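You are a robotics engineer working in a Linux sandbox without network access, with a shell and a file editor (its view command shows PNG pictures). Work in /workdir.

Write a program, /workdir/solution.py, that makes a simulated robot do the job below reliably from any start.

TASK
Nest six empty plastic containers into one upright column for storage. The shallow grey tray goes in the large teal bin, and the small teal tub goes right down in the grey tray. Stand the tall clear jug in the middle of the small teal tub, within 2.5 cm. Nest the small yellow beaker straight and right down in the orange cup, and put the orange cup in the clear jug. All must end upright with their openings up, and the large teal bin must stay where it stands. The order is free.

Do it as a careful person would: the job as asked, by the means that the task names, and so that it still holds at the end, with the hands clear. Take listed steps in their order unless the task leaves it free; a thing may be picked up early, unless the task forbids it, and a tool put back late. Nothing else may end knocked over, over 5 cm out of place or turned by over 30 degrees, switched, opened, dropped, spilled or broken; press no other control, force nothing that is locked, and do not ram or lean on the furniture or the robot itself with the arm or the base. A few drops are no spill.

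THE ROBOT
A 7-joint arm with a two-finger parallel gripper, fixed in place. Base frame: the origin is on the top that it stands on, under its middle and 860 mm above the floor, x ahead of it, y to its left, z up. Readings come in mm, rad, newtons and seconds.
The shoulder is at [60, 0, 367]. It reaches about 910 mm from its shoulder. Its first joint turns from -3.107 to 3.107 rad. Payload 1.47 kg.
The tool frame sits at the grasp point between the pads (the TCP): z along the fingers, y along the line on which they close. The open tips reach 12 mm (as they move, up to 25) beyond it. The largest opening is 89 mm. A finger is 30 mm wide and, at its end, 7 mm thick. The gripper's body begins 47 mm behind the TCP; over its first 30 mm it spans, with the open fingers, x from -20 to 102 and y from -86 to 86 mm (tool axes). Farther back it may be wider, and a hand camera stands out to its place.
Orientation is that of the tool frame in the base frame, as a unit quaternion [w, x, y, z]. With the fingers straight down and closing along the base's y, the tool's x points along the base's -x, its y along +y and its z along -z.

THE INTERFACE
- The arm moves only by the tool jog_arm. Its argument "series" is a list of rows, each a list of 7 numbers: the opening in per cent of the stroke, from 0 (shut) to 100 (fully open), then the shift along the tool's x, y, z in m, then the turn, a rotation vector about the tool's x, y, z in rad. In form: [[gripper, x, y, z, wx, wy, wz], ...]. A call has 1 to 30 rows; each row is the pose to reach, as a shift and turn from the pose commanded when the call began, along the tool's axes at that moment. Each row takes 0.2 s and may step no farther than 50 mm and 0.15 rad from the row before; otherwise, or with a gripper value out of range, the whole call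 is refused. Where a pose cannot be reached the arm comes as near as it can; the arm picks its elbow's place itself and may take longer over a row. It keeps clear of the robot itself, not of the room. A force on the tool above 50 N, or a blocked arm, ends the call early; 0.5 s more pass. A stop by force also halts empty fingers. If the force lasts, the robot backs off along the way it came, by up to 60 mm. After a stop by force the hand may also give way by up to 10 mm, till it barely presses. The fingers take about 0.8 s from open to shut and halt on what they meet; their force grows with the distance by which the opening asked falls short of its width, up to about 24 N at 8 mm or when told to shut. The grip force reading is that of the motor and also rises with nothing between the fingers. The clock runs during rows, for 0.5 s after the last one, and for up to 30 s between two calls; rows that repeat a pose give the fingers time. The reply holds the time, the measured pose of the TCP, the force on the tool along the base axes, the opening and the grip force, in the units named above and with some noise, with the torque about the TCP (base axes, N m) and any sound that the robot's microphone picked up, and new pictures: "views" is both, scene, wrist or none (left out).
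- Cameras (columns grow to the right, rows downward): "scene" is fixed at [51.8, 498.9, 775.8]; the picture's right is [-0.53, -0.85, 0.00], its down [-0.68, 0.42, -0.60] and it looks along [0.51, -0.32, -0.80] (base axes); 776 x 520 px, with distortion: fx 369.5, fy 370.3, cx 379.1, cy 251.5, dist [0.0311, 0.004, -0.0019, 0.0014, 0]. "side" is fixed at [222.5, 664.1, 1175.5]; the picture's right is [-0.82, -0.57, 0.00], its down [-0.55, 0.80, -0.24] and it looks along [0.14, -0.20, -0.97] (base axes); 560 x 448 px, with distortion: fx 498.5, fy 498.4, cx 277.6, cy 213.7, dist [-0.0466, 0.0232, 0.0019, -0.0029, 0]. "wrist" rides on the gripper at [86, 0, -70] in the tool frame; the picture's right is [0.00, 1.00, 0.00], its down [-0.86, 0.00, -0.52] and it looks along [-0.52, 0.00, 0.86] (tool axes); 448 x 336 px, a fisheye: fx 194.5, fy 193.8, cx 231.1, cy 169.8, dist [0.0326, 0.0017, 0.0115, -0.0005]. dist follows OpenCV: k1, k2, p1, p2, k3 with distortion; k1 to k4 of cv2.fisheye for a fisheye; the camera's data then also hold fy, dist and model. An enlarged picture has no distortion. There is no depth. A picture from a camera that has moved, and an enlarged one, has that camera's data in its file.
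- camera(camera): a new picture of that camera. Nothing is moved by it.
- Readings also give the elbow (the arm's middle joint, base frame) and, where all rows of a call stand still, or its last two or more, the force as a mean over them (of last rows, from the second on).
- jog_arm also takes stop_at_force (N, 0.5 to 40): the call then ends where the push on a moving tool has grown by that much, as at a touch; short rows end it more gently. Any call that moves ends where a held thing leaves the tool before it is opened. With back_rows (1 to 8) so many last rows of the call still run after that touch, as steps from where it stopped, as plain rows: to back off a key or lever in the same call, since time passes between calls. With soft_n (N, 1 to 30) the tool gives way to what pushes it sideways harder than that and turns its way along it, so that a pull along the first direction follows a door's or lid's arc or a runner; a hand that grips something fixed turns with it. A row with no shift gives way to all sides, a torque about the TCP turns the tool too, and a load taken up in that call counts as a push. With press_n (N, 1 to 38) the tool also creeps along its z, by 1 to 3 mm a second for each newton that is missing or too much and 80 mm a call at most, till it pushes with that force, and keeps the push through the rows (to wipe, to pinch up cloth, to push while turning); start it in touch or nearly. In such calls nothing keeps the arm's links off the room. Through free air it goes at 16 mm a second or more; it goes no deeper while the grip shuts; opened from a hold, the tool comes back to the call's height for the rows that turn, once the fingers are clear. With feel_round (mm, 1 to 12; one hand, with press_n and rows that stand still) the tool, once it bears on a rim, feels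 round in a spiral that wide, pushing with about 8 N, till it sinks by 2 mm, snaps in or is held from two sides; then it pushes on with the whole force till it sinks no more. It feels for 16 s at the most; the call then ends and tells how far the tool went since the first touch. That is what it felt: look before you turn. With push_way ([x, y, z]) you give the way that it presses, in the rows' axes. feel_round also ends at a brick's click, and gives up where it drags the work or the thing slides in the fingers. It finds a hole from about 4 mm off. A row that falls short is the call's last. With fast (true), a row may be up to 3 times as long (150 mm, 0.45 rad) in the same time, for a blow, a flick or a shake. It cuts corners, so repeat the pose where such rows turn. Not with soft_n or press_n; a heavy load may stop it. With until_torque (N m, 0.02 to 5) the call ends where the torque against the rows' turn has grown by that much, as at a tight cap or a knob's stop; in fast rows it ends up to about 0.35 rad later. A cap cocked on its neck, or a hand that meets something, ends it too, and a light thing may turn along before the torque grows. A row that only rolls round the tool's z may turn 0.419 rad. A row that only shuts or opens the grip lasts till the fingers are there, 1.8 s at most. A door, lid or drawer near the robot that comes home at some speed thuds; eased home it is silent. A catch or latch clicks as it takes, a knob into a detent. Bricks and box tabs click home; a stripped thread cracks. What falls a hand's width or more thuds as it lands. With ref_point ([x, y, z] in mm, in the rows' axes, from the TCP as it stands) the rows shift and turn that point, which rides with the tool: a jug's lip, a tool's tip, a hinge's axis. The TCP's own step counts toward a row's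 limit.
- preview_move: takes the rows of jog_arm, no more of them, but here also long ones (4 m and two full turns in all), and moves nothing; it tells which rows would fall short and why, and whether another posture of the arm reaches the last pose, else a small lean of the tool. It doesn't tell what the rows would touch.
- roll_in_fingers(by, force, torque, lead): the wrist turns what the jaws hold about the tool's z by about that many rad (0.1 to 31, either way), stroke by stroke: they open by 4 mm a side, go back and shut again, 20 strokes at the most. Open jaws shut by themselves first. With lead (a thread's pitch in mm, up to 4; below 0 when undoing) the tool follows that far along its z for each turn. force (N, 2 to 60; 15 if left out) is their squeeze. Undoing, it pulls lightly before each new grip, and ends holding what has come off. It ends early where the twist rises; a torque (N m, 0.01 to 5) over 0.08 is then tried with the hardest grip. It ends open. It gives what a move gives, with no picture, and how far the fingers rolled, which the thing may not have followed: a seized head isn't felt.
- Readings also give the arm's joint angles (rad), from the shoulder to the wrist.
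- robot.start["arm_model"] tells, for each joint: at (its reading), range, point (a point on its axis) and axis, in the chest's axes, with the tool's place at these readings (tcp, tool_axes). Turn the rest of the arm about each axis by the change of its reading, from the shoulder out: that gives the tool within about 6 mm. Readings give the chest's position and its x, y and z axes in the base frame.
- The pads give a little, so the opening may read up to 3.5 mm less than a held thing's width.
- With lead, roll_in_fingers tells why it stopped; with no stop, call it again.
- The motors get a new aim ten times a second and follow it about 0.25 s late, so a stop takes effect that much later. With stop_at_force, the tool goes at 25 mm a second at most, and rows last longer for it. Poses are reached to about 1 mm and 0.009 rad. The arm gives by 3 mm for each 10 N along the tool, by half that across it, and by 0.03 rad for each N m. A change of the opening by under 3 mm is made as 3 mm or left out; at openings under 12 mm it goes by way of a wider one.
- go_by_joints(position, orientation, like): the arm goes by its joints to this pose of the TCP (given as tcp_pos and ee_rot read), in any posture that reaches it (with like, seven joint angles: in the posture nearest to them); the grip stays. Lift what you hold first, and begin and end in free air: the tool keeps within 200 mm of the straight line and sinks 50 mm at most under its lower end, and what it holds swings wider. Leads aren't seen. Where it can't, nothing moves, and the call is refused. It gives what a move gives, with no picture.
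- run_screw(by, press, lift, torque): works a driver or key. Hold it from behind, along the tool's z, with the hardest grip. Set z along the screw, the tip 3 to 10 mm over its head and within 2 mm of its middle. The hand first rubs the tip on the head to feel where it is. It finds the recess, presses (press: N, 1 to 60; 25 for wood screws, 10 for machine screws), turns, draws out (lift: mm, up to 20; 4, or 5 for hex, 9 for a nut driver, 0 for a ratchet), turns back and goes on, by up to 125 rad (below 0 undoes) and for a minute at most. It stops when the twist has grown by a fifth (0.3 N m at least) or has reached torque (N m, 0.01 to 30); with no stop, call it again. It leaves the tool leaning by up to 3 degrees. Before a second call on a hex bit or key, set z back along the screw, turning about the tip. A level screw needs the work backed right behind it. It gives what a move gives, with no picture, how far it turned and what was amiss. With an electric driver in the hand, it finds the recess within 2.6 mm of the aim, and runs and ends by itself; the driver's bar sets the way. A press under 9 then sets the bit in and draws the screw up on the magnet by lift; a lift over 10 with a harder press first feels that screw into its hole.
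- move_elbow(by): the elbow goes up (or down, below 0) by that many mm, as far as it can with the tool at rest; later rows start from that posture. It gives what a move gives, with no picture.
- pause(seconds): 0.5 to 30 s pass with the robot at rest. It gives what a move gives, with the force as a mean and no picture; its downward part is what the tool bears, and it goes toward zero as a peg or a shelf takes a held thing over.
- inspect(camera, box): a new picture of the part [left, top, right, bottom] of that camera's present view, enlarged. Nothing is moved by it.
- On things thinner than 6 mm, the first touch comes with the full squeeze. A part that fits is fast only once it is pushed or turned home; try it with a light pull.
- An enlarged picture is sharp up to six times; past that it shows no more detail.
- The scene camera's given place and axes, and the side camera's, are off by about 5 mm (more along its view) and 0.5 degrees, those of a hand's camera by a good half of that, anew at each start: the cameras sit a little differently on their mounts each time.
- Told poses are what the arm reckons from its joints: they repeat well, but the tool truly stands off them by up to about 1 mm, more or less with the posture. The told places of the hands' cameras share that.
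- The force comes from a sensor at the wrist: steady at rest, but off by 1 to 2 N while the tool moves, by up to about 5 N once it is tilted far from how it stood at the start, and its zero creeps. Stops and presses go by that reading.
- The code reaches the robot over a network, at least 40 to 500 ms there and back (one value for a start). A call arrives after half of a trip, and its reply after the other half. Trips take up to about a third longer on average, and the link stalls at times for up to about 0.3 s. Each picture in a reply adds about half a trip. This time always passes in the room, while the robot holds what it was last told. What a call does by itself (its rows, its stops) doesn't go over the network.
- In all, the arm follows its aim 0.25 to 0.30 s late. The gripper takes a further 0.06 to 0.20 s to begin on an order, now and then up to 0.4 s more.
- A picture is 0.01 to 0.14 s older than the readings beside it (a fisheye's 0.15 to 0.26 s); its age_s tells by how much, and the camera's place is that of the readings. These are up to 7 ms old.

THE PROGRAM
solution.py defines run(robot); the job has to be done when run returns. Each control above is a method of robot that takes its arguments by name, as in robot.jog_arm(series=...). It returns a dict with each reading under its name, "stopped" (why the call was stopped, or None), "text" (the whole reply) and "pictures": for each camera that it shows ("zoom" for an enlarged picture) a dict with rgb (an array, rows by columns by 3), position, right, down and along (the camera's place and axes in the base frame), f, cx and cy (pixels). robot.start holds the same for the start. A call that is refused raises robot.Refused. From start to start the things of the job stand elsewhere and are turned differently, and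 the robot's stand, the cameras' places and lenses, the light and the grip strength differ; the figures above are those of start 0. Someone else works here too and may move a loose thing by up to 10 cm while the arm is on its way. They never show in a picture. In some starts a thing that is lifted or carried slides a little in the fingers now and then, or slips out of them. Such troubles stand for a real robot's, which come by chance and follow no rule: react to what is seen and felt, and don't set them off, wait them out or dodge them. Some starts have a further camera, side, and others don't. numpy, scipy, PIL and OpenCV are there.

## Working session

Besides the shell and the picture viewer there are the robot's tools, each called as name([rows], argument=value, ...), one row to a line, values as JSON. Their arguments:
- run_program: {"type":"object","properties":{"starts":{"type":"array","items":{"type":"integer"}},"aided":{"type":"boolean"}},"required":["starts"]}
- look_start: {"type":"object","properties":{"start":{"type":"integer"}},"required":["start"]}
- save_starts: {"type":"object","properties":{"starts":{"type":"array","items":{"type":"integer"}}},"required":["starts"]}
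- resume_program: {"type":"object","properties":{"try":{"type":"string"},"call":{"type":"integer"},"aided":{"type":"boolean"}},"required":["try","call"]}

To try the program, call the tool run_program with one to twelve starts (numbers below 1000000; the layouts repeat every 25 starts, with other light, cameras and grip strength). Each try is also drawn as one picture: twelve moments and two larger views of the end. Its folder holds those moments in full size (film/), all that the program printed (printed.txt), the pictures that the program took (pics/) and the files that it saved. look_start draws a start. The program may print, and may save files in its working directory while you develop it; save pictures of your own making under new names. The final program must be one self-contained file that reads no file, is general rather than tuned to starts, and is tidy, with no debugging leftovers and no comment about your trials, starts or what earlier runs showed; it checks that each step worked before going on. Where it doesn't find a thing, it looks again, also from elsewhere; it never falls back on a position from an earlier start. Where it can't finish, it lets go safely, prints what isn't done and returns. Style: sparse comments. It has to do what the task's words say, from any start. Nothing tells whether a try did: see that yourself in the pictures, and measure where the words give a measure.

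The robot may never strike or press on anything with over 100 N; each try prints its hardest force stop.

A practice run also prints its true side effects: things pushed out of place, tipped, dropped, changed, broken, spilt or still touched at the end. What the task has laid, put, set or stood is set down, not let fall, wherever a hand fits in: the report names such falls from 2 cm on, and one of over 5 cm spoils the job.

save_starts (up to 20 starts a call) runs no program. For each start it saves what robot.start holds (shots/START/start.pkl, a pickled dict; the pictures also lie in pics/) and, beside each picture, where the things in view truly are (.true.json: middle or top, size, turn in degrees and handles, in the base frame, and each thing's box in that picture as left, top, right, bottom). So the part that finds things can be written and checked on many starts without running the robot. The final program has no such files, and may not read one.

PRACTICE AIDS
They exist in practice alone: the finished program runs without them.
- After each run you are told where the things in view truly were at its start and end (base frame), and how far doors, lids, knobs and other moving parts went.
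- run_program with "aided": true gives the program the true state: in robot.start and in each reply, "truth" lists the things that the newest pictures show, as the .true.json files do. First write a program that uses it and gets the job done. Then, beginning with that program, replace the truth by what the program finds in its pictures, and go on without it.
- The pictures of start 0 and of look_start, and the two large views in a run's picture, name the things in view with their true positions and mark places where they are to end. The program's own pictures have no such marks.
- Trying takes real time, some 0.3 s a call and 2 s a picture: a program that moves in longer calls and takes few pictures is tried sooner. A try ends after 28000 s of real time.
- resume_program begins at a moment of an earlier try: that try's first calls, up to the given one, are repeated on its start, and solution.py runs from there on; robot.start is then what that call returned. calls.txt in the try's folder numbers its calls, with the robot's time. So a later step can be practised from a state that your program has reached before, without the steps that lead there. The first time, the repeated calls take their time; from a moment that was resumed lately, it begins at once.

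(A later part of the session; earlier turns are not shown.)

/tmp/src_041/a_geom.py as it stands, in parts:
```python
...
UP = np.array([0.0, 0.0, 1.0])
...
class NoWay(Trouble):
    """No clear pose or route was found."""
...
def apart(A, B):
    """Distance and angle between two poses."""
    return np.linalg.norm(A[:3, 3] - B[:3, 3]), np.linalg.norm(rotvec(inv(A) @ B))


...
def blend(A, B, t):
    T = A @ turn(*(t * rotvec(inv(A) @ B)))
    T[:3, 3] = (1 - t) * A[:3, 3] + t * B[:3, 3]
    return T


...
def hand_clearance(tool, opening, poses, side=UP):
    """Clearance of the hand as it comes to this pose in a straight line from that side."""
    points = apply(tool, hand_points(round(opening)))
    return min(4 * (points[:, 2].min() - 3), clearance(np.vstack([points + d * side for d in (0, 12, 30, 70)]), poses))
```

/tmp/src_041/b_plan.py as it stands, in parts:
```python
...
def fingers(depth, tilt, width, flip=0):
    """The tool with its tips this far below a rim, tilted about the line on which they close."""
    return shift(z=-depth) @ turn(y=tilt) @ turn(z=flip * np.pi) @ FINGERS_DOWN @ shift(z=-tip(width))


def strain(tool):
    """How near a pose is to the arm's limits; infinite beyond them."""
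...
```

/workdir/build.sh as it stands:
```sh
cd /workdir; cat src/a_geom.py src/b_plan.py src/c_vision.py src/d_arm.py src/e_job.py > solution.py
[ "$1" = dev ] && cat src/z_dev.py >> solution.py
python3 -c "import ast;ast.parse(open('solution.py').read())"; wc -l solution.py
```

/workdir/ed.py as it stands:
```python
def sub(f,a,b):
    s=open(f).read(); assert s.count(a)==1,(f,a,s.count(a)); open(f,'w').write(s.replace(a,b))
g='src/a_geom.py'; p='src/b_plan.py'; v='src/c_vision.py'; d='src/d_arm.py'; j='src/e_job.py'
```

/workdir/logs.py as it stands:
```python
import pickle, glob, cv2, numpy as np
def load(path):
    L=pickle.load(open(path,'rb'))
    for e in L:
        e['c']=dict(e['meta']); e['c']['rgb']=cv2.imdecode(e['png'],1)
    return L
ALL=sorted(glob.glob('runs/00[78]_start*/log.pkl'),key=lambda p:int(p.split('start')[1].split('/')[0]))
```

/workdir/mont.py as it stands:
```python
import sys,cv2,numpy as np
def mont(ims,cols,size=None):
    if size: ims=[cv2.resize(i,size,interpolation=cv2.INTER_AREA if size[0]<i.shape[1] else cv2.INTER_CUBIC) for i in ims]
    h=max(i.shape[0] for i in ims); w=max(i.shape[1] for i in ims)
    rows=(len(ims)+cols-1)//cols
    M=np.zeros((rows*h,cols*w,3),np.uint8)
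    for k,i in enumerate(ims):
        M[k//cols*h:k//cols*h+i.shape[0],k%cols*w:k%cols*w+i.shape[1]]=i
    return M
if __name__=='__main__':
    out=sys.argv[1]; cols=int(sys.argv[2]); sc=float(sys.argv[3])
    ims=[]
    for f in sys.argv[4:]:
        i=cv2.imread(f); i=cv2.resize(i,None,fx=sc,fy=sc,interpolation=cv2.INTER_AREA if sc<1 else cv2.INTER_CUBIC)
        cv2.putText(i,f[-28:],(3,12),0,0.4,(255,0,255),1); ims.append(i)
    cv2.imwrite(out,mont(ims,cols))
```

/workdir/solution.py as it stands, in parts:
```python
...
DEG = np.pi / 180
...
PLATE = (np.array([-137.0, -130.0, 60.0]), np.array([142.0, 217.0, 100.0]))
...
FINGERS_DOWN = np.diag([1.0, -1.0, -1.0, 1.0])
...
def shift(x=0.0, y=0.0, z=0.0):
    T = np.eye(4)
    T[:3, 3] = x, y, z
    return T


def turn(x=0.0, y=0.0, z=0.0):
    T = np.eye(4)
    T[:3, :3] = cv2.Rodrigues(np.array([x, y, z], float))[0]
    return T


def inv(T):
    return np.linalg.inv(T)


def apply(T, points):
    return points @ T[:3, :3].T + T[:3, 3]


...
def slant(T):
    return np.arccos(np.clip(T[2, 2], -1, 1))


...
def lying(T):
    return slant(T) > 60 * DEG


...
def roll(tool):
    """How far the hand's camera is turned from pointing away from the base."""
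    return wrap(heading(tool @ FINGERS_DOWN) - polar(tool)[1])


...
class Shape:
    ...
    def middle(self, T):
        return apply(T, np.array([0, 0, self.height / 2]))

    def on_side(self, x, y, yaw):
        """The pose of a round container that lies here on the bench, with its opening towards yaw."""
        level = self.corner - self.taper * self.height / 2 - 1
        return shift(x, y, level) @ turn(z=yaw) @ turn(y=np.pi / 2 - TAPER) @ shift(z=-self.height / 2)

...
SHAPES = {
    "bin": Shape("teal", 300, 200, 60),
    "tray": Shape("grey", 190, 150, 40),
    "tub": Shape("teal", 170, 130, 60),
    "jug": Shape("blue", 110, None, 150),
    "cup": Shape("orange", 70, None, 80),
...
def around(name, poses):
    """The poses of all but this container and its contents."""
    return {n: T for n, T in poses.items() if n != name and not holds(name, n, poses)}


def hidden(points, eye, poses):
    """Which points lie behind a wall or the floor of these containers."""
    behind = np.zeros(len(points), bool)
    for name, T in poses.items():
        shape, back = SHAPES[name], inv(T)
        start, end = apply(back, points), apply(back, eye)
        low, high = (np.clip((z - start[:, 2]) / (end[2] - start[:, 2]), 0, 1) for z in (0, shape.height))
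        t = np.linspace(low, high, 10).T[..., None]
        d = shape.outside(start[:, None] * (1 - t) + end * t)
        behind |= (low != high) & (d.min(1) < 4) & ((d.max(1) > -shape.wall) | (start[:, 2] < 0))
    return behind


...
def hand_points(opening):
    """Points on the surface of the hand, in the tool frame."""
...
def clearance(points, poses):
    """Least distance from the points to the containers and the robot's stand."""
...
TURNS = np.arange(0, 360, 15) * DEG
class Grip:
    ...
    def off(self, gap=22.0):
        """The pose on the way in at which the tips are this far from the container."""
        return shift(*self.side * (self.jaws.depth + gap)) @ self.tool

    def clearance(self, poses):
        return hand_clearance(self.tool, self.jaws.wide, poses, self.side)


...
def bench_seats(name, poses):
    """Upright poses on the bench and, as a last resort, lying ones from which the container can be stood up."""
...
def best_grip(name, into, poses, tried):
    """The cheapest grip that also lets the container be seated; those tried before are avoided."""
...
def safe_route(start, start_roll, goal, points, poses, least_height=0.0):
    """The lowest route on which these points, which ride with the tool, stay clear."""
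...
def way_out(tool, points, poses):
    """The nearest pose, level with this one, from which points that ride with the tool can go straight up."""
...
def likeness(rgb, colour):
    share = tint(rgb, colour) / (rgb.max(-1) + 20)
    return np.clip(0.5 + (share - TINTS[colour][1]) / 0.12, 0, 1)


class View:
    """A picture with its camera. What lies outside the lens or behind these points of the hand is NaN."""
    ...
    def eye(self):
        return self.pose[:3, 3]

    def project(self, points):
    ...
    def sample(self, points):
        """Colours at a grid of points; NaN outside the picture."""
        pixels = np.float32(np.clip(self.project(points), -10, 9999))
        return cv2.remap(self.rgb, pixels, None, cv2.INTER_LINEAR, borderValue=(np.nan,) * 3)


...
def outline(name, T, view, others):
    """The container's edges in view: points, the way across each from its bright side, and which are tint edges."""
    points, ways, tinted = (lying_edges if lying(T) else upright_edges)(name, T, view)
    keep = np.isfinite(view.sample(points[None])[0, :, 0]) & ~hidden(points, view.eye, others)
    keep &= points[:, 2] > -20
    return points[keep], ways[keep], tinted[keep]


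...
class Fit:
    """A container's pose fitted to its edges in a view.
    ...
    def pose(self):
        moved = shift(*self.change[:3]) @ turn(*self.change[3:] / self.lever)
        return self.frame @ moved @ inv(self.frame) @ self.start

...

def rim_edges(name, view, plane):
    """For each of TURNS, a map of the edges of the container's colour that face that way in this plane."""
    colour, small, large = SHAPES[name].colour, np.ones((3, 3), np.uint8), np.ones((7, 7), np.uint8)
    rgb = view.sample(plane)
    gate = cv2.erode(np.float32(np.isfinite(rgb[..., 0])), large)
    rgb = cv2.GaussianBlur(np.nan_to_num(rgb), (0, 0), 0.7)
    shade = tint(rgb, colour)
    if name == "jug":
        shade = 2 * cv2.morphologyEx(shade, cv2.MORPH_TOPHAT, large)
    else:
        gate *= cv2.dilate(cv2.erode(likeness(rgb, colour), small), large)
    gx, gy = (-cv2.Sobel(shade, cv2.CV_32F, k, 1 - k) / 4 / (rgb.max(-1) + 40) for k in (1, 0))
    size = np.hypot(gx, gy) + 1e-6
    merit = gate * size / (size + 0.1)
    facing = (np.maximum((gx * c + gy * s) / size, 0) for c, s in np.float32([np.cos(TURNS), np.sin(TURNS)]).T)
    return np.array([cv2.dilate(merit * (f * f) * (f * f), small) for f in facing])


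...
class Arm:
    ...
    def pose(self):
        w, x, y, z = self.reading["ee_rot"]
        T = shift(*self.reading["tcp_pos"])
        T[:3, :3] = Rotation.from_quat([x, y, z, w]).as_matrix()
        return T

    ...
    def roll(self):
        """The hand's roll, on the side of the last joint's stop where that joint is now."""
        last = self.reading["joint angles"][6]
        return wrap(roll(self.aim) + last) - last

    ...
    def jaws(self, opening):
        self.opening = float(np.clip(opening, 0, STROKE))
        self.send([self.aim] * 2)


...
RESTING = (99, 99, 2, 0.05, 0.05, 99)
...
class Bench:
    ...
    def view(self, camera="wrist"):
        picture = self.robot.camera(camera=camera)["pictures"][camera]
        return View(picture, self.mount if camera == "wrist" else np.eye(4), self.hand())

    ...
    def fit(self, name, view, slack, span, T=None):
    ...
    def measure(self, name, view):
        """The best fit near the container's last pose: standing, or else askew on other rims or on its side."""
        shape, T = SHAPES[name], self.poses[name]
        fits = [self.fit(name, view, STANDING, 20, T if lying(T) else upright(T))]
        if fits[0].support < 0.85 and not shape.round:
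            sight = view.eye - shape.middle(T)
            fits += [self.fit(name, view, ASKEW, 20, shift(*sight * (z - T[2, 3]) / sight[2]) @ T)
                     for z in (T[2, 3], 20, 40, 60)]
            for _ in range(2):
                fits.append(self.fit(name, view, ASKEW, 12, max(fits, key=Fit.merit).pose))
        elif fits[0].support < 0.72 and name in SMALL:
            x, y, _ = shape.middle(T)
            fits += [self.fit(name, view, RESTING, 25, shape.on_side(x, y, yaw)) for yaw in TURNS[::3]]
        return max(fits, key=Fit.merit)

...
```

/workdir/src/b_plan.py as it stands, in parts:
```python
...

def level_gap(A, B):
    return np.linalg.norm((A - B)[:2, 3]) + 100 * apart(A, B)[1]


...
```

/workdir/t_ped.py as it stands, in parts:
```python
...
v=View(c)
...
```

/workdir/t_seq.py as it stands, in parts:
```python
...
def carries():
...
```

View /tmp/m.png

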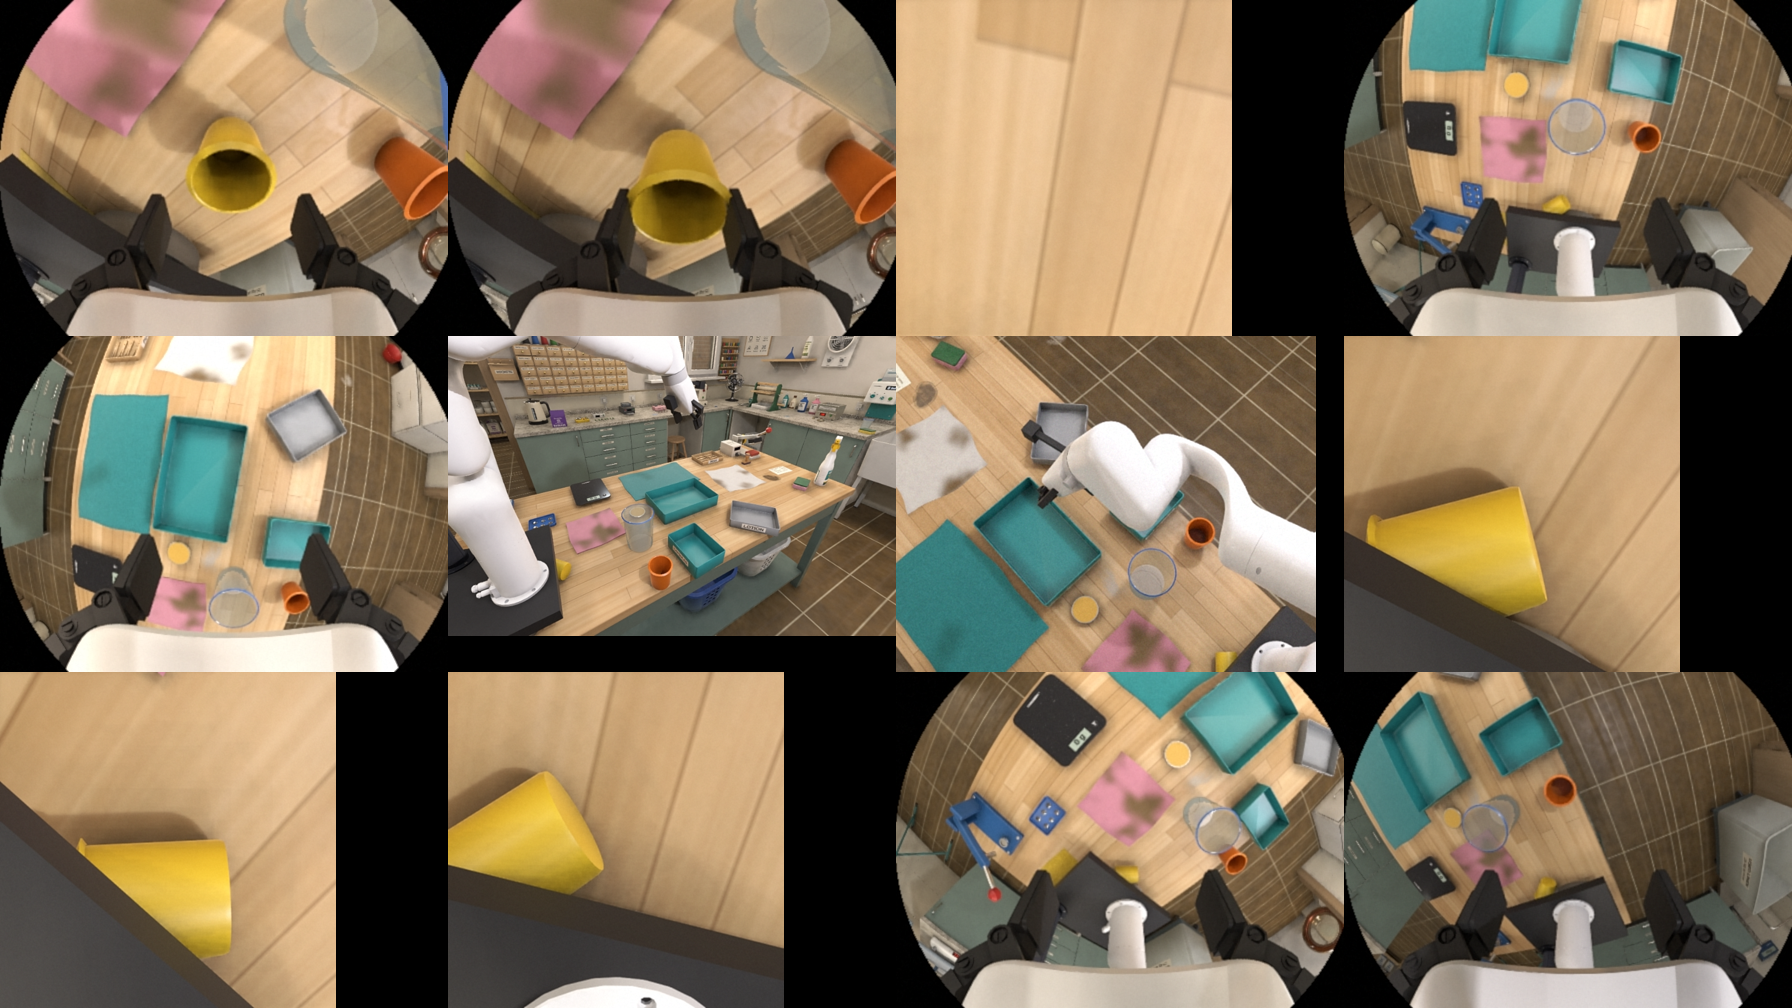

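```bash
cd /workdir && cp -r src /tmp/src_043 && python3 - <<'E'
from ed import *
sub(g,'''    """Which points lie behind a wall or the floor of these containers."""
    behind = np.zeros(len(points), bool)
''','''    """Which points lie behind the robot's base plate, or behind a wall or the floor of these containers."""
    behind = np.zeros(len(points), bool)
    for z in (PLATE[0][2], PLATE[1][2]):
        through = points + (eye - points) * (z - points[:, 2:]) / (eye[2] - points[:, 2:])
        behind |= (points[:, 2] < z) & ((through > PLATE[0] - 3) & (through < PLATE[1] + 3)).all(1)
''')
E
sh build.sh; cat t_ped.py | head -30; cat > t_1039.py <<'E'
import json, numpy as np, cv2
from solution import *
D='runs/043_start1039/pics/'
def load(n):
    c=json.load(open(D+n+'.json')); c['rgb']=cv2.imread(D+n+'.png')[...,::-1]; c.setdefault('f',c.get('fx')); return c
S=SHAPES['beaker']; ims=[]
for n in ('079','082','084','094','097','099','109','111'):
    c=load(n+'_zoom'); v=View(c)
    a=v.pose[:3,2]; x,y,_=v.eye+a*(35-v.eye[2])/a[2]
    fits=[]
    for yaw in TURNS[::3]:
        T=S.on_side(x,y,yaw); fits.append(Fit('beaker',T,v,{},shift(*S.middle(T)),RESTING,25))
    f=max(fits,key=Fit.merit)
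    print(n,'eye',np.round(v.eye),'guess',round(x),round(y),'s%.2f n%d'%(f.support,f.count),np.round(S.middle(f.pose),1),round(np.arctan2(f.pose[1,2],f.pose[0,2])/DEG),[(round(g.support,2),g.count) for g in fits])
    im=np.ascontiguousarray(c['rgb'][...,::-1])
    for q in v.project(outline('beaker',f.pose,v,{})[0]): cv2.circle(im,tuple(np.int32(q).tolist()),2,(0,0,255),-1)
    ims.append(cv2.resize(im,(330,330)))
cv2.imwrite('v/a.png',np.vstack([np.hstack(ims[:4]),np.hstack(ims[4:])]))
E
python3 t_1039.py
```

```text
1402 solution.py
import json, numpy as np, cv2
from solution import *
d='runs/031_start1010/pics/216_zoom'
c=json.load(open(d+'.json')); c['rgb']=cv2.imread(d+'.png')[...,::-1]
v=View(c)
def bp(u,w,z):
    r=v.pose[:3,:3]@[(u-c['cx'])/c['f'],(w-c['cy'])/c['f'],1]; return v.eye+r*(z-v.eye[2])/r[2]
for z in (0,8,16):
  print(z,[ (np.round(p[:2]),round(np.hypot(*p[:2]))) for p in [bp(u,w,z) for u,w in [(102,432),(110,413),(125,395),(145,378),(170,364)]]])
for z in (70,78,85):
  print(z,[np.round(bp(u,w,z)[:2]) for u,w in [(75,447),(250,364),(447,275)]])
for z in (95,100,105):
  print(z,[np.round(bp(u,w,z)[:2]) for u,w in [(255,447),(447,362)]])
079 eye [252. 112. 300.] guess 15 -27 s0.00 n0 [ 15.4 -26.6  27.2] 0 [(0, 0), (0, 0), (0, 0), (0, 0), (0, 0), (0, 0), (0, 0), (0, 0)]
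082 eye [227. 147. 345.] guess -14 -67 s0.00 n0 [-14.4 -66.6  27.2] 0 [(0, 0), (0, 0), (0, 0), (0, 0), (0, 0), (0, 0), (0, 0), (0, 0)]
084 eye [280.  56. 394.] guess -23 -21 s0.00 n0 [-23.2 -21.   27.2] 0 [(0, 0), (0, 0), (0, 0), (0, 0), (0, 0), (0, 0), (0, 0), (0, 0)]
094 eye [227. 153. 302.] guess 55 -5 s0.00 n0 [55.  -4.5 27.2] 0 [(0, 0), (0, 0), (0, 0), (0, 0), (0, 0), (0, 0), (0, 0), (0, 0)]
097 eye [280.  56. 394.] guess -26 -22 s0.00 n0 [-25.7 -21.7  27.2] 0 [(0, 0), (0, 0), (0, 0), (0, 0), (0, 0), (0, 0), (0, 0), (0, 0)]
099 eye [ 57. 282. 278.] guess 58 104 s0.00 n0 [ 57.9 103.8  27.2] 0 [(0, 0), (0, 0), (0, 0), (0, 0), (0, 0), (0, 0), (0, 0), (0, 0)]
109 eye [274.  80. 340.] guess 23 -13 s0.00 n0 [ 23.  -12.9  27.2] 0 [(0, 0), (0, 0), (0, 0), (0, 0), (0, 0), (0, 0), (0, 0), (0, 0)]
111 eye [280.  57. 396.] guess -24 -21 s0.00 n0 [-23.7 -20.7  27.2] 0 [(0, 0), (0, 0), (0, 0), (0, 0), (0, 0), (0, 0), (0, 0), (0, 0)]
```

View /workdir/v/a.png

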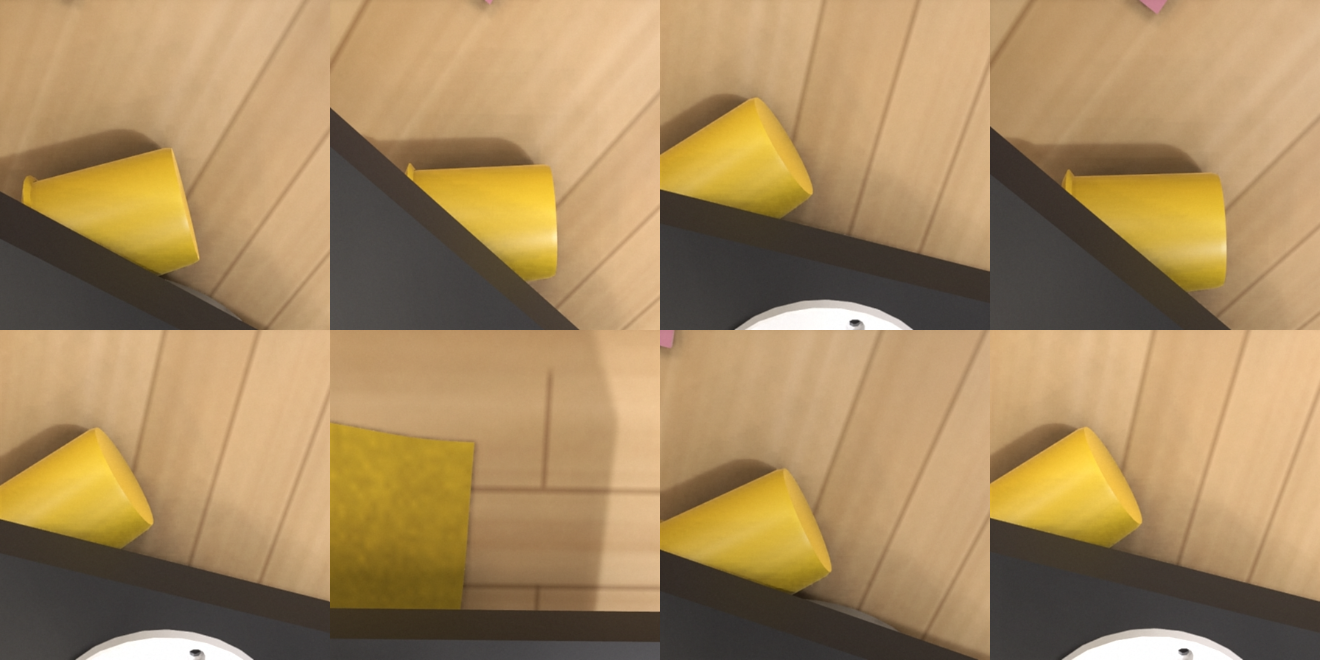

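```bash
cd /workdir && sed -i "s/a=v.pose\[:3,2\]; x,y,_=v.eye+a\*(35-v.eye\[2\])\/a\[2\]/h,w=c['rgb'].shape[:2]; a=v.pose[:3,:3]@[(w\/2-c['cx'])\/c['f'],(h\/2-c['cy'])\/c['f'],1]; x,y,_=v.eye+a*(35-v.eye[2])\/a[2]/" t_1039.py && python3 t_1039.py
```

```text
079 eye [252. 112. 300.] guess 171 65 s0.90 n83 [131.9  69.7  27. ] 137 [(np.float64(0.12), 98), (np.float64(0.12), 98), (np.float64(0.34), 87), (np.float64(0.9), 83), (np.float64(0.04), 125), (np.float64(0.12), 101), (np.float64(0.16), 83), (np.float64(0.05), 123)]
082 eye [227. 147. 345.] guess 160 87 s0.87 n70 [131.3  69.9  26.7] 137 [(np.float64(0.26), 94), (np.float64(0.11), 92), (np.float64(0.87), 70), (np.float64(0.87), 69), (np.float64(0.19), 72), (np.float64(0.13), 114), (np.float64(0.42), 57), (np.float64(0.64), 61)]
084 eye [280.  56. 394.] guess 157 25 s0.20 n78 [132.1  53.3  27.2] -118 [(np.float64(0.06), 113), (np.float64(0.09), 90), (np.float64(0.18), 74), (np.float64(0.06), 100), (np.float64(0.05), 115), (np.float64(0.12), 82), (np.float64(0.2), 78), (np.float64(0.07), 100)]
094 eye [227. 153. 302.] guess 162 92 s0.89 n72 [131.9  69.7  26.6] 137 [(np.float64(0.64), 65), (np.float64(0.13), 96), (np.float64(0.18), 74), (np.float64(0.89), 72), (np.float64(0.89), 72), (np.float64(0.13), 117), (np.float64(0.52), 71), (np.float64(0.55), 64)]
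097 eye [280.  56. 394.] guess 157 26 s0.64 n78 [132.3  56.6  27.4] -139 [(np.float64(0.05), 112), (np.float64(0.17), 81), (np.float64(0.59), 72), (np.float64(0.07), 94), (np.float64(0.05), 118), (np.float64(0.64), 78), (np.float64(0.21), 79), (np.float64(0.07), 100)]
099 eye [ 57. 282. 278.] guess 57 253 s0.10 n98 [ 40.6 227.2  27.2] 143 [(np.float64(0.05), 128), (np.float64(0.06), 98), (np.float64(0.06), 98), (np.float64(0.1), 98), (np.float64(0.04), 130), (np.float64(0.04), 130), (np.float64(0.05), 104), (np.float64(0.09), 101)]
109 eye [274.  80. 340.] guess 175 44 s0.21 n85 [139.2  70.7  27.1] 80 [(np.float64(0.06), 116), (np.float64(0.21), 85), (np.float64(0.05), 112), (np.float64(0.05), 103), (np.float64(0.05), 110), (np.float64(0.16), 103), (np.float64(0.05), 129), (np.float64(0.04), 134)]
111 eye [280.  57. 396.] guess 157 26 s0.64 n78 [132.1  57.2  27.3] -139 [(np.float64(0.05), 113), (np.float64(0.14), 83), (np.float64(0.18), 74), (np.float64(0.06), 101), (np.float64(0.05), 120), (np.float64(0.64), 78), (np.float64(0.2), 78), (np.float64(0.07), 102)]
```

View /workdir/v/a.png

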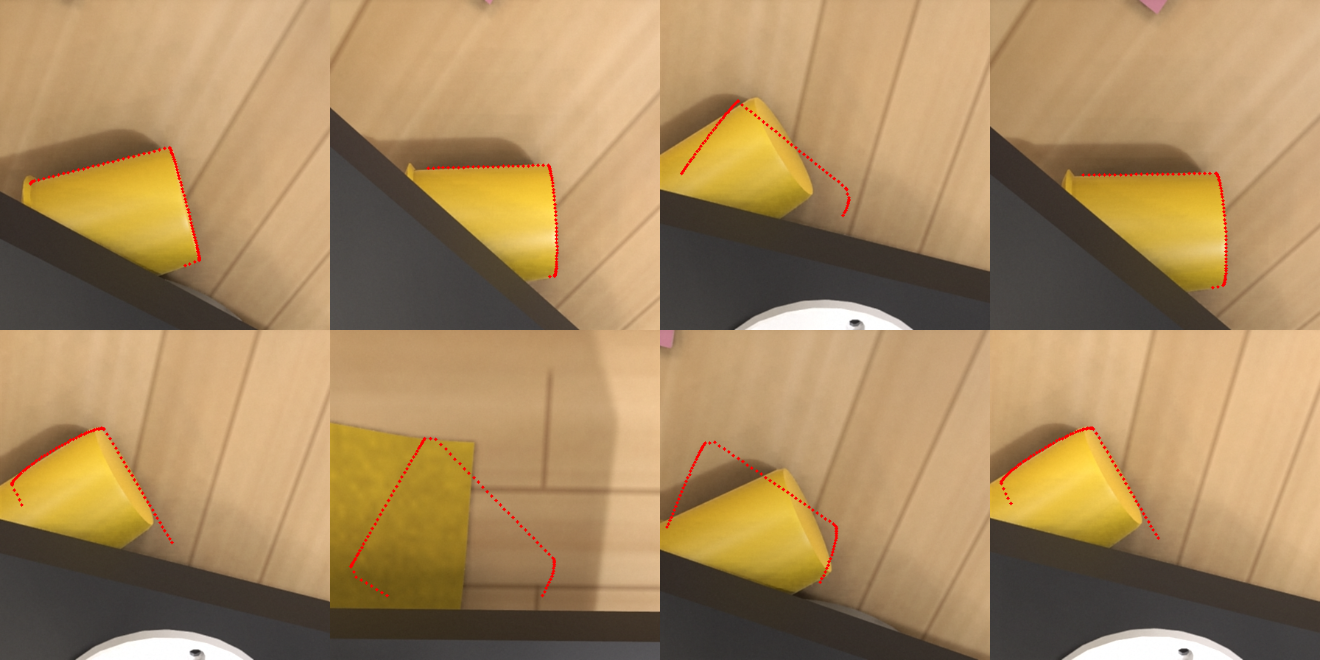

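```bash
cd /workdir && python3 - <<'E'
from ed import *
sub(v,'''def rim_edges(name, view, plane):''','''def patch(name, view, centre):
    """The middle of what has the container's colour, in the level plane round this point."""
    steps = np.arange(-60, 61, 3)
    plane = centre + np.dstack(np.meshgrid(steps, steps, 0))
    weight = np.nan_to_num(likeness(view.sample(plane), SHAPES[name].colour))[..., None] ** 2 + 1e-4
    return (plane * weight).sum((0, 1)) / weight.sum()


def rim_edges(name, view, plane):''')
sub(j,'''            x, y, _ = shape.middle(T)
            fits += [self.fit(name, view, RESTING, 25, shape.on_side(x, y, yaw)) for yaw in TURNS[::3]]
''','''            for (x, y, _), yaw in product((shape.middle(T), patch(name, view, shape.middle(T))), TURNS[::3]):
                fits.append(self.fit(name, view, RESTING, 25, shape.on_side(x, y, yaw)))
''')
E
sh build.sh; sed -i "s/    for yaw in TURNS\[::3\]:/    for (x,y,_),yaw in product(([x,y,0],patch('beaker',v,np.array([x,y,35.]))),TURNS[::3]):/; s/,\[(round(g.support,2),g.count) for g in fits\]//" t_1039.py; python3 t_1039.py
cat > t_under.py <<'E'
import numpy as np, time, sys
from solution import *
from multiprocessing import Pool
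S=SHAPES['beaker']
P={'bin':shift(700,200),'tray':shift(905,-61)@turn(z=-48*DEG),'tub':shift(572,-86)@turn(z=-87*DEG),'jug':shift(420,60),'cup':shift(412,-122)}
def work(a):
    x,y,yaw=a
    poses=dict(P,beaker=S.on_side(x,y,yaw*DEG)); out=[]; t=time.time()
    for k in range(3):
        try: g=best_grip('beaker',bench_seats('beaker',poses),poses,[])
        except NoWay: out.append('none'); break
        others=around('beaker',poses)
        pts=np.vstack([hand_points(60),apply(inv(g.hold),S.surface)]); w=way_out(g.tool,pts,others); start=shift(z=25)@w
        try: safe_route(start,roll(start),shift(z=25)@g.seat@g.hold,pts,others); r='ok'
        except NoWay: r='NOROUTE'
        hi=shift(400,0,300)@FINGERS_DOWN
        try: safe_route(hi,0,g.off(),hand_points(round(g.jaws.wide)),poses,190)
        except NoWay: r+=' NOIN'
        out.append('sl%.0f/%.0f w%.0f side%.1f gap%.0f %s'%(slant(g.tool@FINGERS_DOWN)/DEG,slant(g.hold@FINGERS_DOWN)/DEG,g.jaws.wide,g.side[2],g.clearance(others),r))
        if not lying(g.seat): break
        poses['beaker']=g.seat
    return '%s %.0fs %s'%((round(x),round(y),yaw),time.time()-t,' | '.join(out))
def rest(az,yaw):
    for r in range(120,220):
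        x,y=r*np.cos(az*DEG),r*np.sin(az*DEG)
        if np.hypot(*apply(S.on_side(x,y,yaw*DEG),S.surface)[:,:2].T).min()>PED: return x,y,yaw
if __name__=='__main__':
    T=S.on_side(131.9,69.7,137*DEG); PED=np.hypot(*apply(T,S.surface)[:,:2].T).min(); print('nearest',PED)
    cases=[(131.9,69.7,137)]+[rest(az,az+d) for az in (-40,-20,0,20,40,55) for d in (90,120,-90,-120,-60,60)]
    with Pool(2) as p:
        for r in p.imap(work,cases): print(r)
E
OMP_NUM_THREADS=1 OPENBLAS_NUM_THREADS=1 python3 t_under.py
```

```text
1410 solution.py
079 eye [252. 112. 300.] guess 144 71 s0.90 n83 [131.9  69.7  27. ] 137
082 eye [227. 147. 345.] guess 146 71 s0.87 n70 [131.3  69.9  26.7] 137
084 eye [280.  56. 394.] guess 147 61 s0.92 n74 [132.   69.6  26.8] 137
094 eye [227. 153. 302.] guess 145 72 s0.89 n72 [131.9  69.7  26.6] 137
097 eye [280.  56. 394.] guess 147 61 s0.94 n74 [132.2  69.4  26.7] 137
099 eye [ 57. 282. 278.] guess 20 241 s0.71 n78 [ 16.7 235.2  27.2] 87
109 eye [274.  80. 340.] guess 145 67 s0.92 n80 [132.   69.9  26.8] 137
111 eye [280.  57. 396.] guess 147 61 s0.92 n74 [132.   70.1  26.8] 137
nearest 111.99181806826086
(132, 70, 137) 1s none
(108, -91, 50) 1s none
(119, -100, 80) 1s none
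(108, -91, -130) 1s none
(119, -100, -160) 1s none
(116, -97, -100) 1s none
(116, -97, 20) 1s none
(132, -48, 70) 1s none
(146, -53, 100) 4s sl45/90 w88 side0.7 gap3 ok | sl42/45 w74 side1.0 gap31 ok
(132, -48, -110) 1s none
(146, -53, -140) 1s none
(142, -52, -80) 4s sl45/90 w88 side0.7 gap1 ok | sl32/55 w74 side1.0 gap29 ok
(142, -52, 40) 1s none
(141, 0, 90) 4s sl45/90 w88 side0.7 gap6 ok | sl32/55 w74 side1.0 gap17 ok
(155, 0, 120) 1s none
(141, 0, -90) 4s sl45/90 w88 side0.7 gap6 ok | sl32/55 w74 side1.0 gap38 ok
(155, 0, -120) 1s none
(151, 0, -60) 1s none
(151, 0, 60) 1s none
(132, 48, 110) 1s none
(146, 53, 140) 1s none
(132, 48, -70) 1s none
(146, 53, -100) 4s sl45/90 w88 side0.7 gap3 ok | sl32/55 w74 side1.0 gap33 ok
(142, 52, -40) 1s none
(142, 52, 80) 4s sl45/90 w88 side0.7 gap1 ok | sl32/55 w74 side1.0 gap15 ok
(108, 91, 130) 1s none
(119, 100, 160) 1s none
(108, 91, -50) 1s none
(119, 100, -80) 1s none
(116, 97, -20) 1s none
(116, 97, 100) 1s none
(81, 116, 145) 1s none
(89, 127, 175) 1s none
(81, 116, -35) 1s none
(89, 127, -65) 1s none
(87, 124, -5) 1s none
(87, 124, 115) 1s none
```

```bash
cd /workdir && for f in runs/*/say.txt; do awk -v f=$(echo $f | cut -d/ -f2) '/ pick /{n=$3; t=$1} /RAISED in nest.*(slipped|sits badly)/{print f, n, $1-t"s after pick", $0}' $f | cut -c1-120; done | awk '{print $1,$2,$3,$11,$12,$13}' | grep -v "^02[7-9]\|^038" | tr '\n' ';'; echo; grep -l "slipped\|badly" runs/0[34]*/printed.txt | tr '\n' ' '; echo; grep -h "look beaker\|holds_up beaker" runs/0[234]*/say.txt | grep " t8[0-9]\." | awk '{print $6}' | sort | uniq -c | tail -42 | tr '\n' ' '; cat src/z_drop.py
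```

```text
010_start14 beaker 12s slipped out of;011_start29 tray 28s tray sits badly;011_start29 tray 28s tray sits badly;011_start29 in 10s jug sits badly;017_start14 beaker 11s load slipped out;018_start14 beaker 10s load slipped out;018_start14 beaker 11s load slipped out;019_start61 tray 12s load slipped out;019_start61 tray 11s load slipped out;022_start79 tub 11s load slipped out;023_start85 beaker 9s load slipped out;023_start92 tray 12s load slipped out;024_start201 beaker 12s load slipped out;024_start203 beaker 12s load slipped out;025_start233 in 0s load slipped out;025_start234 tray 7s tray sits badly;026_start85 in 0s load slipped out;032_start1010 beaker 12s load slipped out;036_start1010 in 0s load slipped out;040_start233 beaker 11s load slipped out;
runs/031_start1002/printed.txt runs/031_start1010/printed.txt runs/032_start1010/printed.txt runs/036_start1010/printed.txt runs/038_start302/printed.txt runs/039_start1013/printed.txt runs/039_start1023/printed.txt runs/040_start233/printed.txt runs/043_start1039/printed.txt runs/043_start1040/printed.txt runs/043_start1060/printed.txt 
     16 s0.54       6 s0.55       8 s0.56       8 s0.57       5 s0.58       5 s0.59       7 s0.60       1 s0.62       1 s0.63       1 s0.64       1 s0.65       1 s0.66       2 s0.68       1 s0.69      11 s0.70       8 s0.71      20 s0.72      28 s0.73      22 s0.74      17 s0.75       3 s0.76       3 s0.77       2 s0.78       5 s0.79       3 s0.80       4 s0.81       4 s0.82       6 s0.83       8 s0.84      17 s0.85      20 s0.86      17 s0.87      20 s0.88      33 s0.89      38 s0.90      32 s0.91      61 s0.92      62 s0.93      37 s0.94      36 s0.95      29 s0.96       6 s0.97 
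DROP,KEEP=DROPSPEC
STEPS[:]=[s for s in STEPS if s[0] in KEEP]
_send=Arm.send
def send(s,poses,**o):
    j=ST['job']; f=sys._getframe(1); names=set()
    while f: names.add(f.f_code.co_name); f=f.f_back
    if s.holding and 'carry' in names and 'travel' in names and not ST.get('dropped') and next(iter(j.bench.load)) in DROP:
        rng=np.random.default_rng(int(abs(sum(s.robot.start['pictures']['scene']['position']))*100))
        name=next(iter(j.bench.load))
        if name==DROP[int(rng.integers(len(DROP)))]:
            ST['dropped']=1; k=int(rng.integers(4,min(10,max(5,min(len(poses),30)-2)))); part=poses[:k+2]; back=inv(s.aim); w=min(89,s.width+14)
            rows=[[0 if i<k-1 else 100*w/STROKE,*((back@T)[:3,3]/1000),*rotvec(back@T)] for i,T in enumerate(part)]
            s.reading=s.robot.jog_arm(series=np.array(rows).tolist()); s.aim=s.pose; s.holding=False
            say('DROPPED',name,k,len(poses),s.reading['tcp_pos']); raise Trouble('test drop')
    return _send(s,poses,**o)
Arm.send=send
```

```bash
cd /workdir && python3 -c "
from PIL import Image, ImageDraw
import glob,os
fs=sorted(glob.glob('runs/043_start1040/pics/*_wrist.png'))[3:11]+sorted(glob.glob('runs/043_start1060/pics/*_wrist.png'))[9:13]
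S=Image.new('RGB',(336*4,252*3))
for i,f in enumerate(fs):
    im=Image.open(f).convert('RGB'); im.thumbnail((336,252)); ImageDraw.Draw(im).text((2,2),f[14:18]+' '+os.path.basename(f)[:3],fill='white'); S.paste(im,((i%4)*336,(i//4)*252))
S.save('/tmp/m.png')
"
```

```text
(no output)
```

View /tmp/m.png

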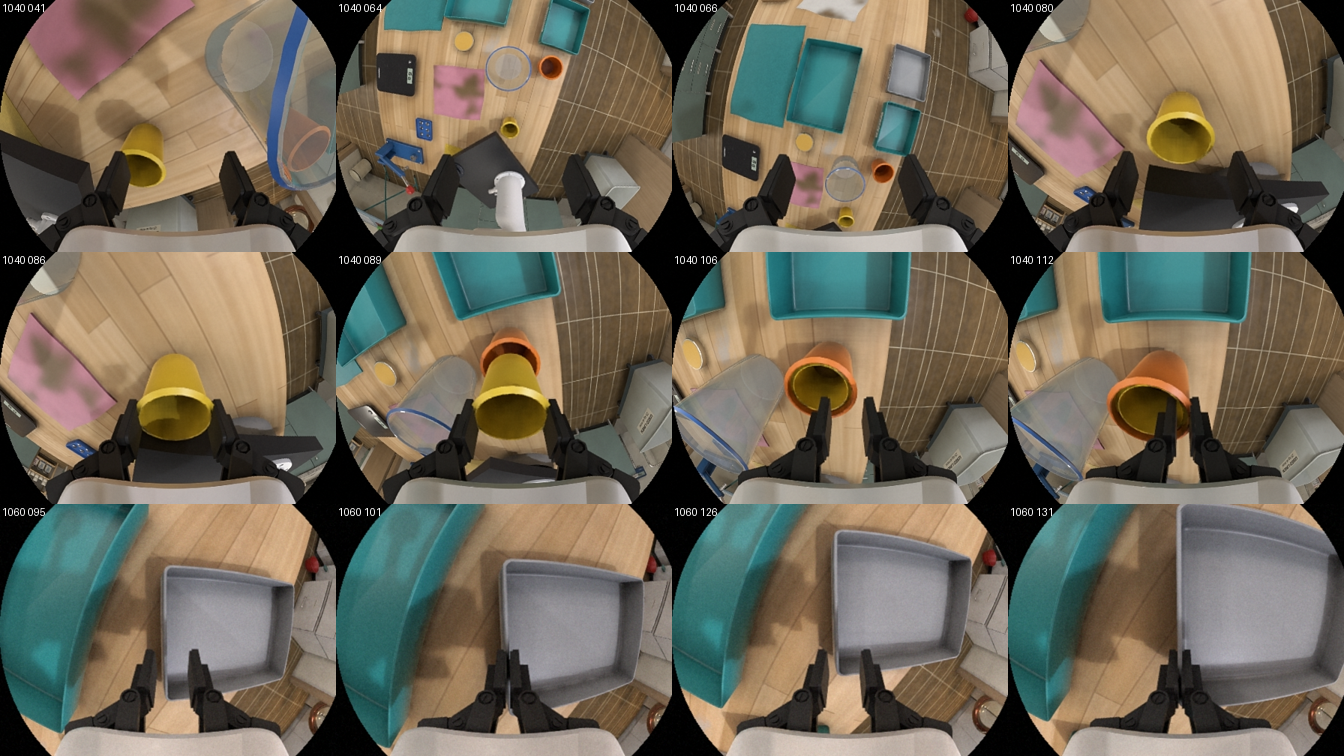

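```bash
cd /workdir && cat > t_sl.py <<'E'
from dev import *
C=pickle.load(open('/tmp/carries.pkl','rb'))
from collections import defaultdict
R=defaultdict(list)
for c in C:
    if c['run'][:3] in('027','028','029','038'): continue
    n=c['name']; fs=[f for f in c['frames'] if f['t']]
    if len(fs)<2: continue
    z=[((np.array(f['t']['centre'])-f['tool'][:3,3])@f['tool'][:3,:3])[2] for f in fs]
    z0=SHAPES[n].middle(c['frames'][0]['load'][n])[2]
    R[n].append((z[0]-z0,z[-1]-z[0]))
for n,r in R.items():
    r=np.array(r); print(n,len(r),'first look',np.round(np.sort(r[:,0])[::-1][:8],1),'median %.1f'%np.median(r[:,0]),'| later',np.round(np.sort(r[:,1])[::-1][:14],1))
E
python3 t_sl.py; grep -B3 -A3 "RAISED in nest.*slipped" runs/023_start85/say.txt runs/024_start201/say.txt runs/040_start233/say.txt | grep "stop:" | cut -c1-220
```

```text
beaker 92 first look [1.5 1.5 1.5 1.4 1.1 1.  1.  1. ] median 0.2 | later [1.1 0.8 0.7 0.7 0.6 0.6 0.5 0.5 0.5 0.5 0.5 0.5 0.5 0.4]
cup 85 first look [1.8 1.  1.  0.9 0.9 0.9 0.9 0.9] median 0.1 | later [0.9 0.9 0.9 0.8 0.8 0.8 0.8 0.8 0.7 0.6 0.6 0.6 0.4 0.4]
tray 97 first look [5.3 4.2 3.7 3.6 3.6 2.7 2.5 2.4] median 0.8 | later [14.6 10.6  9.8  6.4  6.3  5.5  5.4  5.2  5.1  5.   4.6  4.2  3.8  3.6]
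tub 94 first look [7.  1.8 1.6 1.5 1.5 1.5 1.3 1.3] median 0.1 | later [21.1  8.4  7.2  7.2  6.9  6.9  6.5  6.5  6.1  5.9  5.6  5.5  5.3  5.1]
jug 87 first look [1.3 0.9 0.9 0.7 0.6 0.6 0.4 0.4] median -0.5 | later [9.5 4.8 3.6 3.4 3.2 3.  2.  1.6 1.4 1.4 1.3 1.1 1.1 1. ]
runs/023_start85/say.txt- 106    stop: stopped in row 7: the held thing left the tool; the commanded pose is now the measured one [236.5, -25.9, 195.0] [0.2, 0.0, -0.3] 14.1 
runs/024_start201/say.txt- 383    stop: stopped in row 5: the held thing left the tool; the commanded pose is now the measured one [383.5, -19.6, 195.3] [-1.8, -0.7, -0.3] 0.0 
runs/040_start233/say.txt-  62    stop: stopped in row 12: the held thing left the tool; the commanded pose is now the measured on [379.7, 255.1, 191.7] [0.2, 0.1, 0.2] 0.0 
```

```bash
cd /workdir && cat > t_sl2.py <<'E'
from dev import *
import re
C=pickle.load(open('/tmp/carries.pkl','rb'))
from collections import defaultdict
R=defaultdict(list)
for c in C:
    if c['run'][:3] in('027','028','029','038'): continue
    n=c['name']; fs=[f for f in c['frames'] if f['t']]
    z=[((np.array(f['t']['centre'])-f['tool'][:3,3])@f['tool'][:3,:3])[2] for f in fs]
    R[c['run']].append((n,z[-1]-z[0] if len(fs)>1 else np.nan))
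for n in ('tray','tub','jug'):
    print(n,np.histogram([d for r in R.values() for m,d in r if m==n and d==d],[-9,1,2,3,4,5,6,8,12,40])[0])
for run,r in R.items():
    if any(not d<2.5 for n,d in r): print(run,' '.join('%s:%.0f'%(n[:3],d) for n,d in r),end=' | ')
E
python3 t_sl2.py
```

```text
tray [75  1  7  2  3  4  2  2  1]
tub [72  3  1  2  2  5  7  1  1]
jug [72  8  2  3  1  0  0  1  0]
010_start0 bea:-0 cup:1 tra:11 tub:-0 jug:0 | 010_start10 bea:-1 cup:0 tra:1 tub:-0 jug:3 jug:1 jug:-0 | 010_start14 bea:nan | 010_start15 bea:0 cup:0 tra:0 tub:6 jug:1 | 010_start5 bea:1 cup:0 tra:3 tub:4 jug:2 | 011_start25 bea:-0 cup:-0 tra:5 tub:4 jug:1 | 011_start29 bea:0 cup:-1 tra:1 tra:0 tra:-0 tub:-0 jug:nan jug:-1 | 011_start32 bea:-0 cup:0 tra:2 tub:4 jug:0 | 015_start42 bea:-0 cup:0 tra:-0 tub:0 jug:5 | 015_start43 bea:-0 cup:0 tra:15 tub:-0 jug:-1 | 015_start44 bea:1 cup:-0 tra:5 tub:-1 jug:1 | 015_start45 bea:-5 cup:0 tra:-1 tub:0 jug:3 | 015_start49 bea:1 cup:0 tra:3 tub:-0 jug:-0 | 019_start61 bea:-0 cup:1 tra:nan tra:nan tra:1 tra:-0 tub:6 jug:0 | 019_start64 bea:-9 cup:-0 tra:6 tub:7 jug:-0 | 019_start66 bea:-0 cup:-0 tra:-0 tub:7 jug:1 | 019_start70 bea:0 cup:1 tra:10 tub:-1 jug:3 | 019_start73 bea:0 cup:0 tra:3 tub:3 jug:-1 | 022_start61 bea:1 cup:0 tra:-1 tub:6 jug:1 | 022_start70 bea:-3 cup:0 tra:4 tub:5 jug:-0 | 022_start78 bea:-1 cup:-0 tra:-0 tub:7 jug:0 | 022_start79 bea:0 cup:0 tra:4 tub:nan tub:5 jug:-0 | 022_start81 bea:0 cup:0 tra:5 tub:0 jug:-0 | 023_start85 bea:nan | 023_start87 bea:-0 cup:-1 tra:4 tub:1 jug:0 | 023_start88 bea:0 cup:-1 tra:5 tub:8 jug:1 | 023_start89 bea:0 cup:0 tra:6 tub:0 jug:9 | 023_start90 bea:-0 cup:0 tra:0 tub:7 jug:-2 | 023_start92 bea:-0 cup:-0 tra:nan tra:-0 tub:-1 jug:1 | 024_start200 bea:nan | 024_start201 bea:nan | 024_start202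 bea:nan | 024_start203 bea:nan bea:-0 | 024_start205 bea:nan bea:-0 | 024_start206 bea:nan | 024_start207 bea:nan bea:-1 | 024_start210 bea:nan bea:-1 | 024_start211 bea:nan bea:-0 | 024_start213 bea:nan | 024_start216 bea:nan | 024_start220 bea:nan bea:1 | 025_start230 tra:-0 tub:nan | 025_start231 tra:nan tra:-1 tub:0 | 025_start232 tra:0 tub:nan tub:-0 | 025_start233 tra:nan tra:-0 tub:21 | 025_start234 tra:nan tra:nan tub:0 | 025_start235 tra:nan tub:0 | 025_start236 tra:-1 tub:nan | 025_start237 tra:0 tub:nan tub:-0 | 025_start238 tra:nan tra:2 tub:6 | 025_start239 tra:nan tub:5 | 025_start240 tra:nan | 025_start241 tra:nan tra:-1 tub:1 | 030_start97 bea:0 cup:1 tra:5 tub:6 jug:-0 | 032_start1010 bea:0 cup:0 tra:5 tub:-0 jug:-1 | 040_start1005 bea:-0 cup:1 tra:-0 tub:1 jug:4 | 040_start1010 bea:-1 cup:0 tra:3 tub:-0 jug:1 | 040_start233 bea:nan bea:0 cup:-0 tra:-1 tub:0 jug:0 | 042_start1035 tra:3 tra:-0 tub:5 jug:-0 | 
```

```bash
cd /workdir && python3 - <<'E'
from ed import *
sub(p,'''def level_gap(A, B):''','''def sweep(name, poses, length=66):
    """Poses of the shut fingers (way in, start, end) that push a lying container out from under the base plate.

    They go along its edge the way that the container rolls outward, or else towards the round pedestal's bulge.
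    """
    T, others = poses[name], around(name, poses)
    x, y, _ = middle = SHAPES[name].middle(T)
    side = np.argmin([y - PLATE[0][1], PLATE[1][0] - x, PLATE[1][1] - y]) - 1
    edge = shift(x, y) @ turn(z=side * np.pi / 2)
    out, along = edge[:3, :2].T
    rolls = np.cross(UP, T[:3, 2])
    askew = (rolls @ out) * (rolls @ along)
    way = along * np.sign(askew if abs(askew) > 0.4 else -middle @ along)
    for reach, tilt in product(range(-9, 28, 3), np.array([40, 30, 20]) * DEG):
        start = edge @ shift(reach, 0, 6 + 15 * np.sin(tilt)) @ fingers(0, tilt, 0)
        while clearance(apply(start, hand_points(0)), {name: T}) < 6 and apart(start, edge)[0] < 90:
            start = shift(*2 * way) @ start if False else shift(*-2 * way) @ start
        end = shift(*length * way) @ start
        gaps = [hand_clearance(blend(start, end, t), 0, others, -start[:3, 2]) for t in np.linspace(0, 1, 5)]
        if min(gaps) > 3 and strain(start) + strain(end) < np.inf:
            return start @ shift(z=-60), start, end
    raise NoWay(f"the {name} lies out of reach under the base plate")


def level_gap(A, B):''')
E
echo
```

```text
(no output)
```

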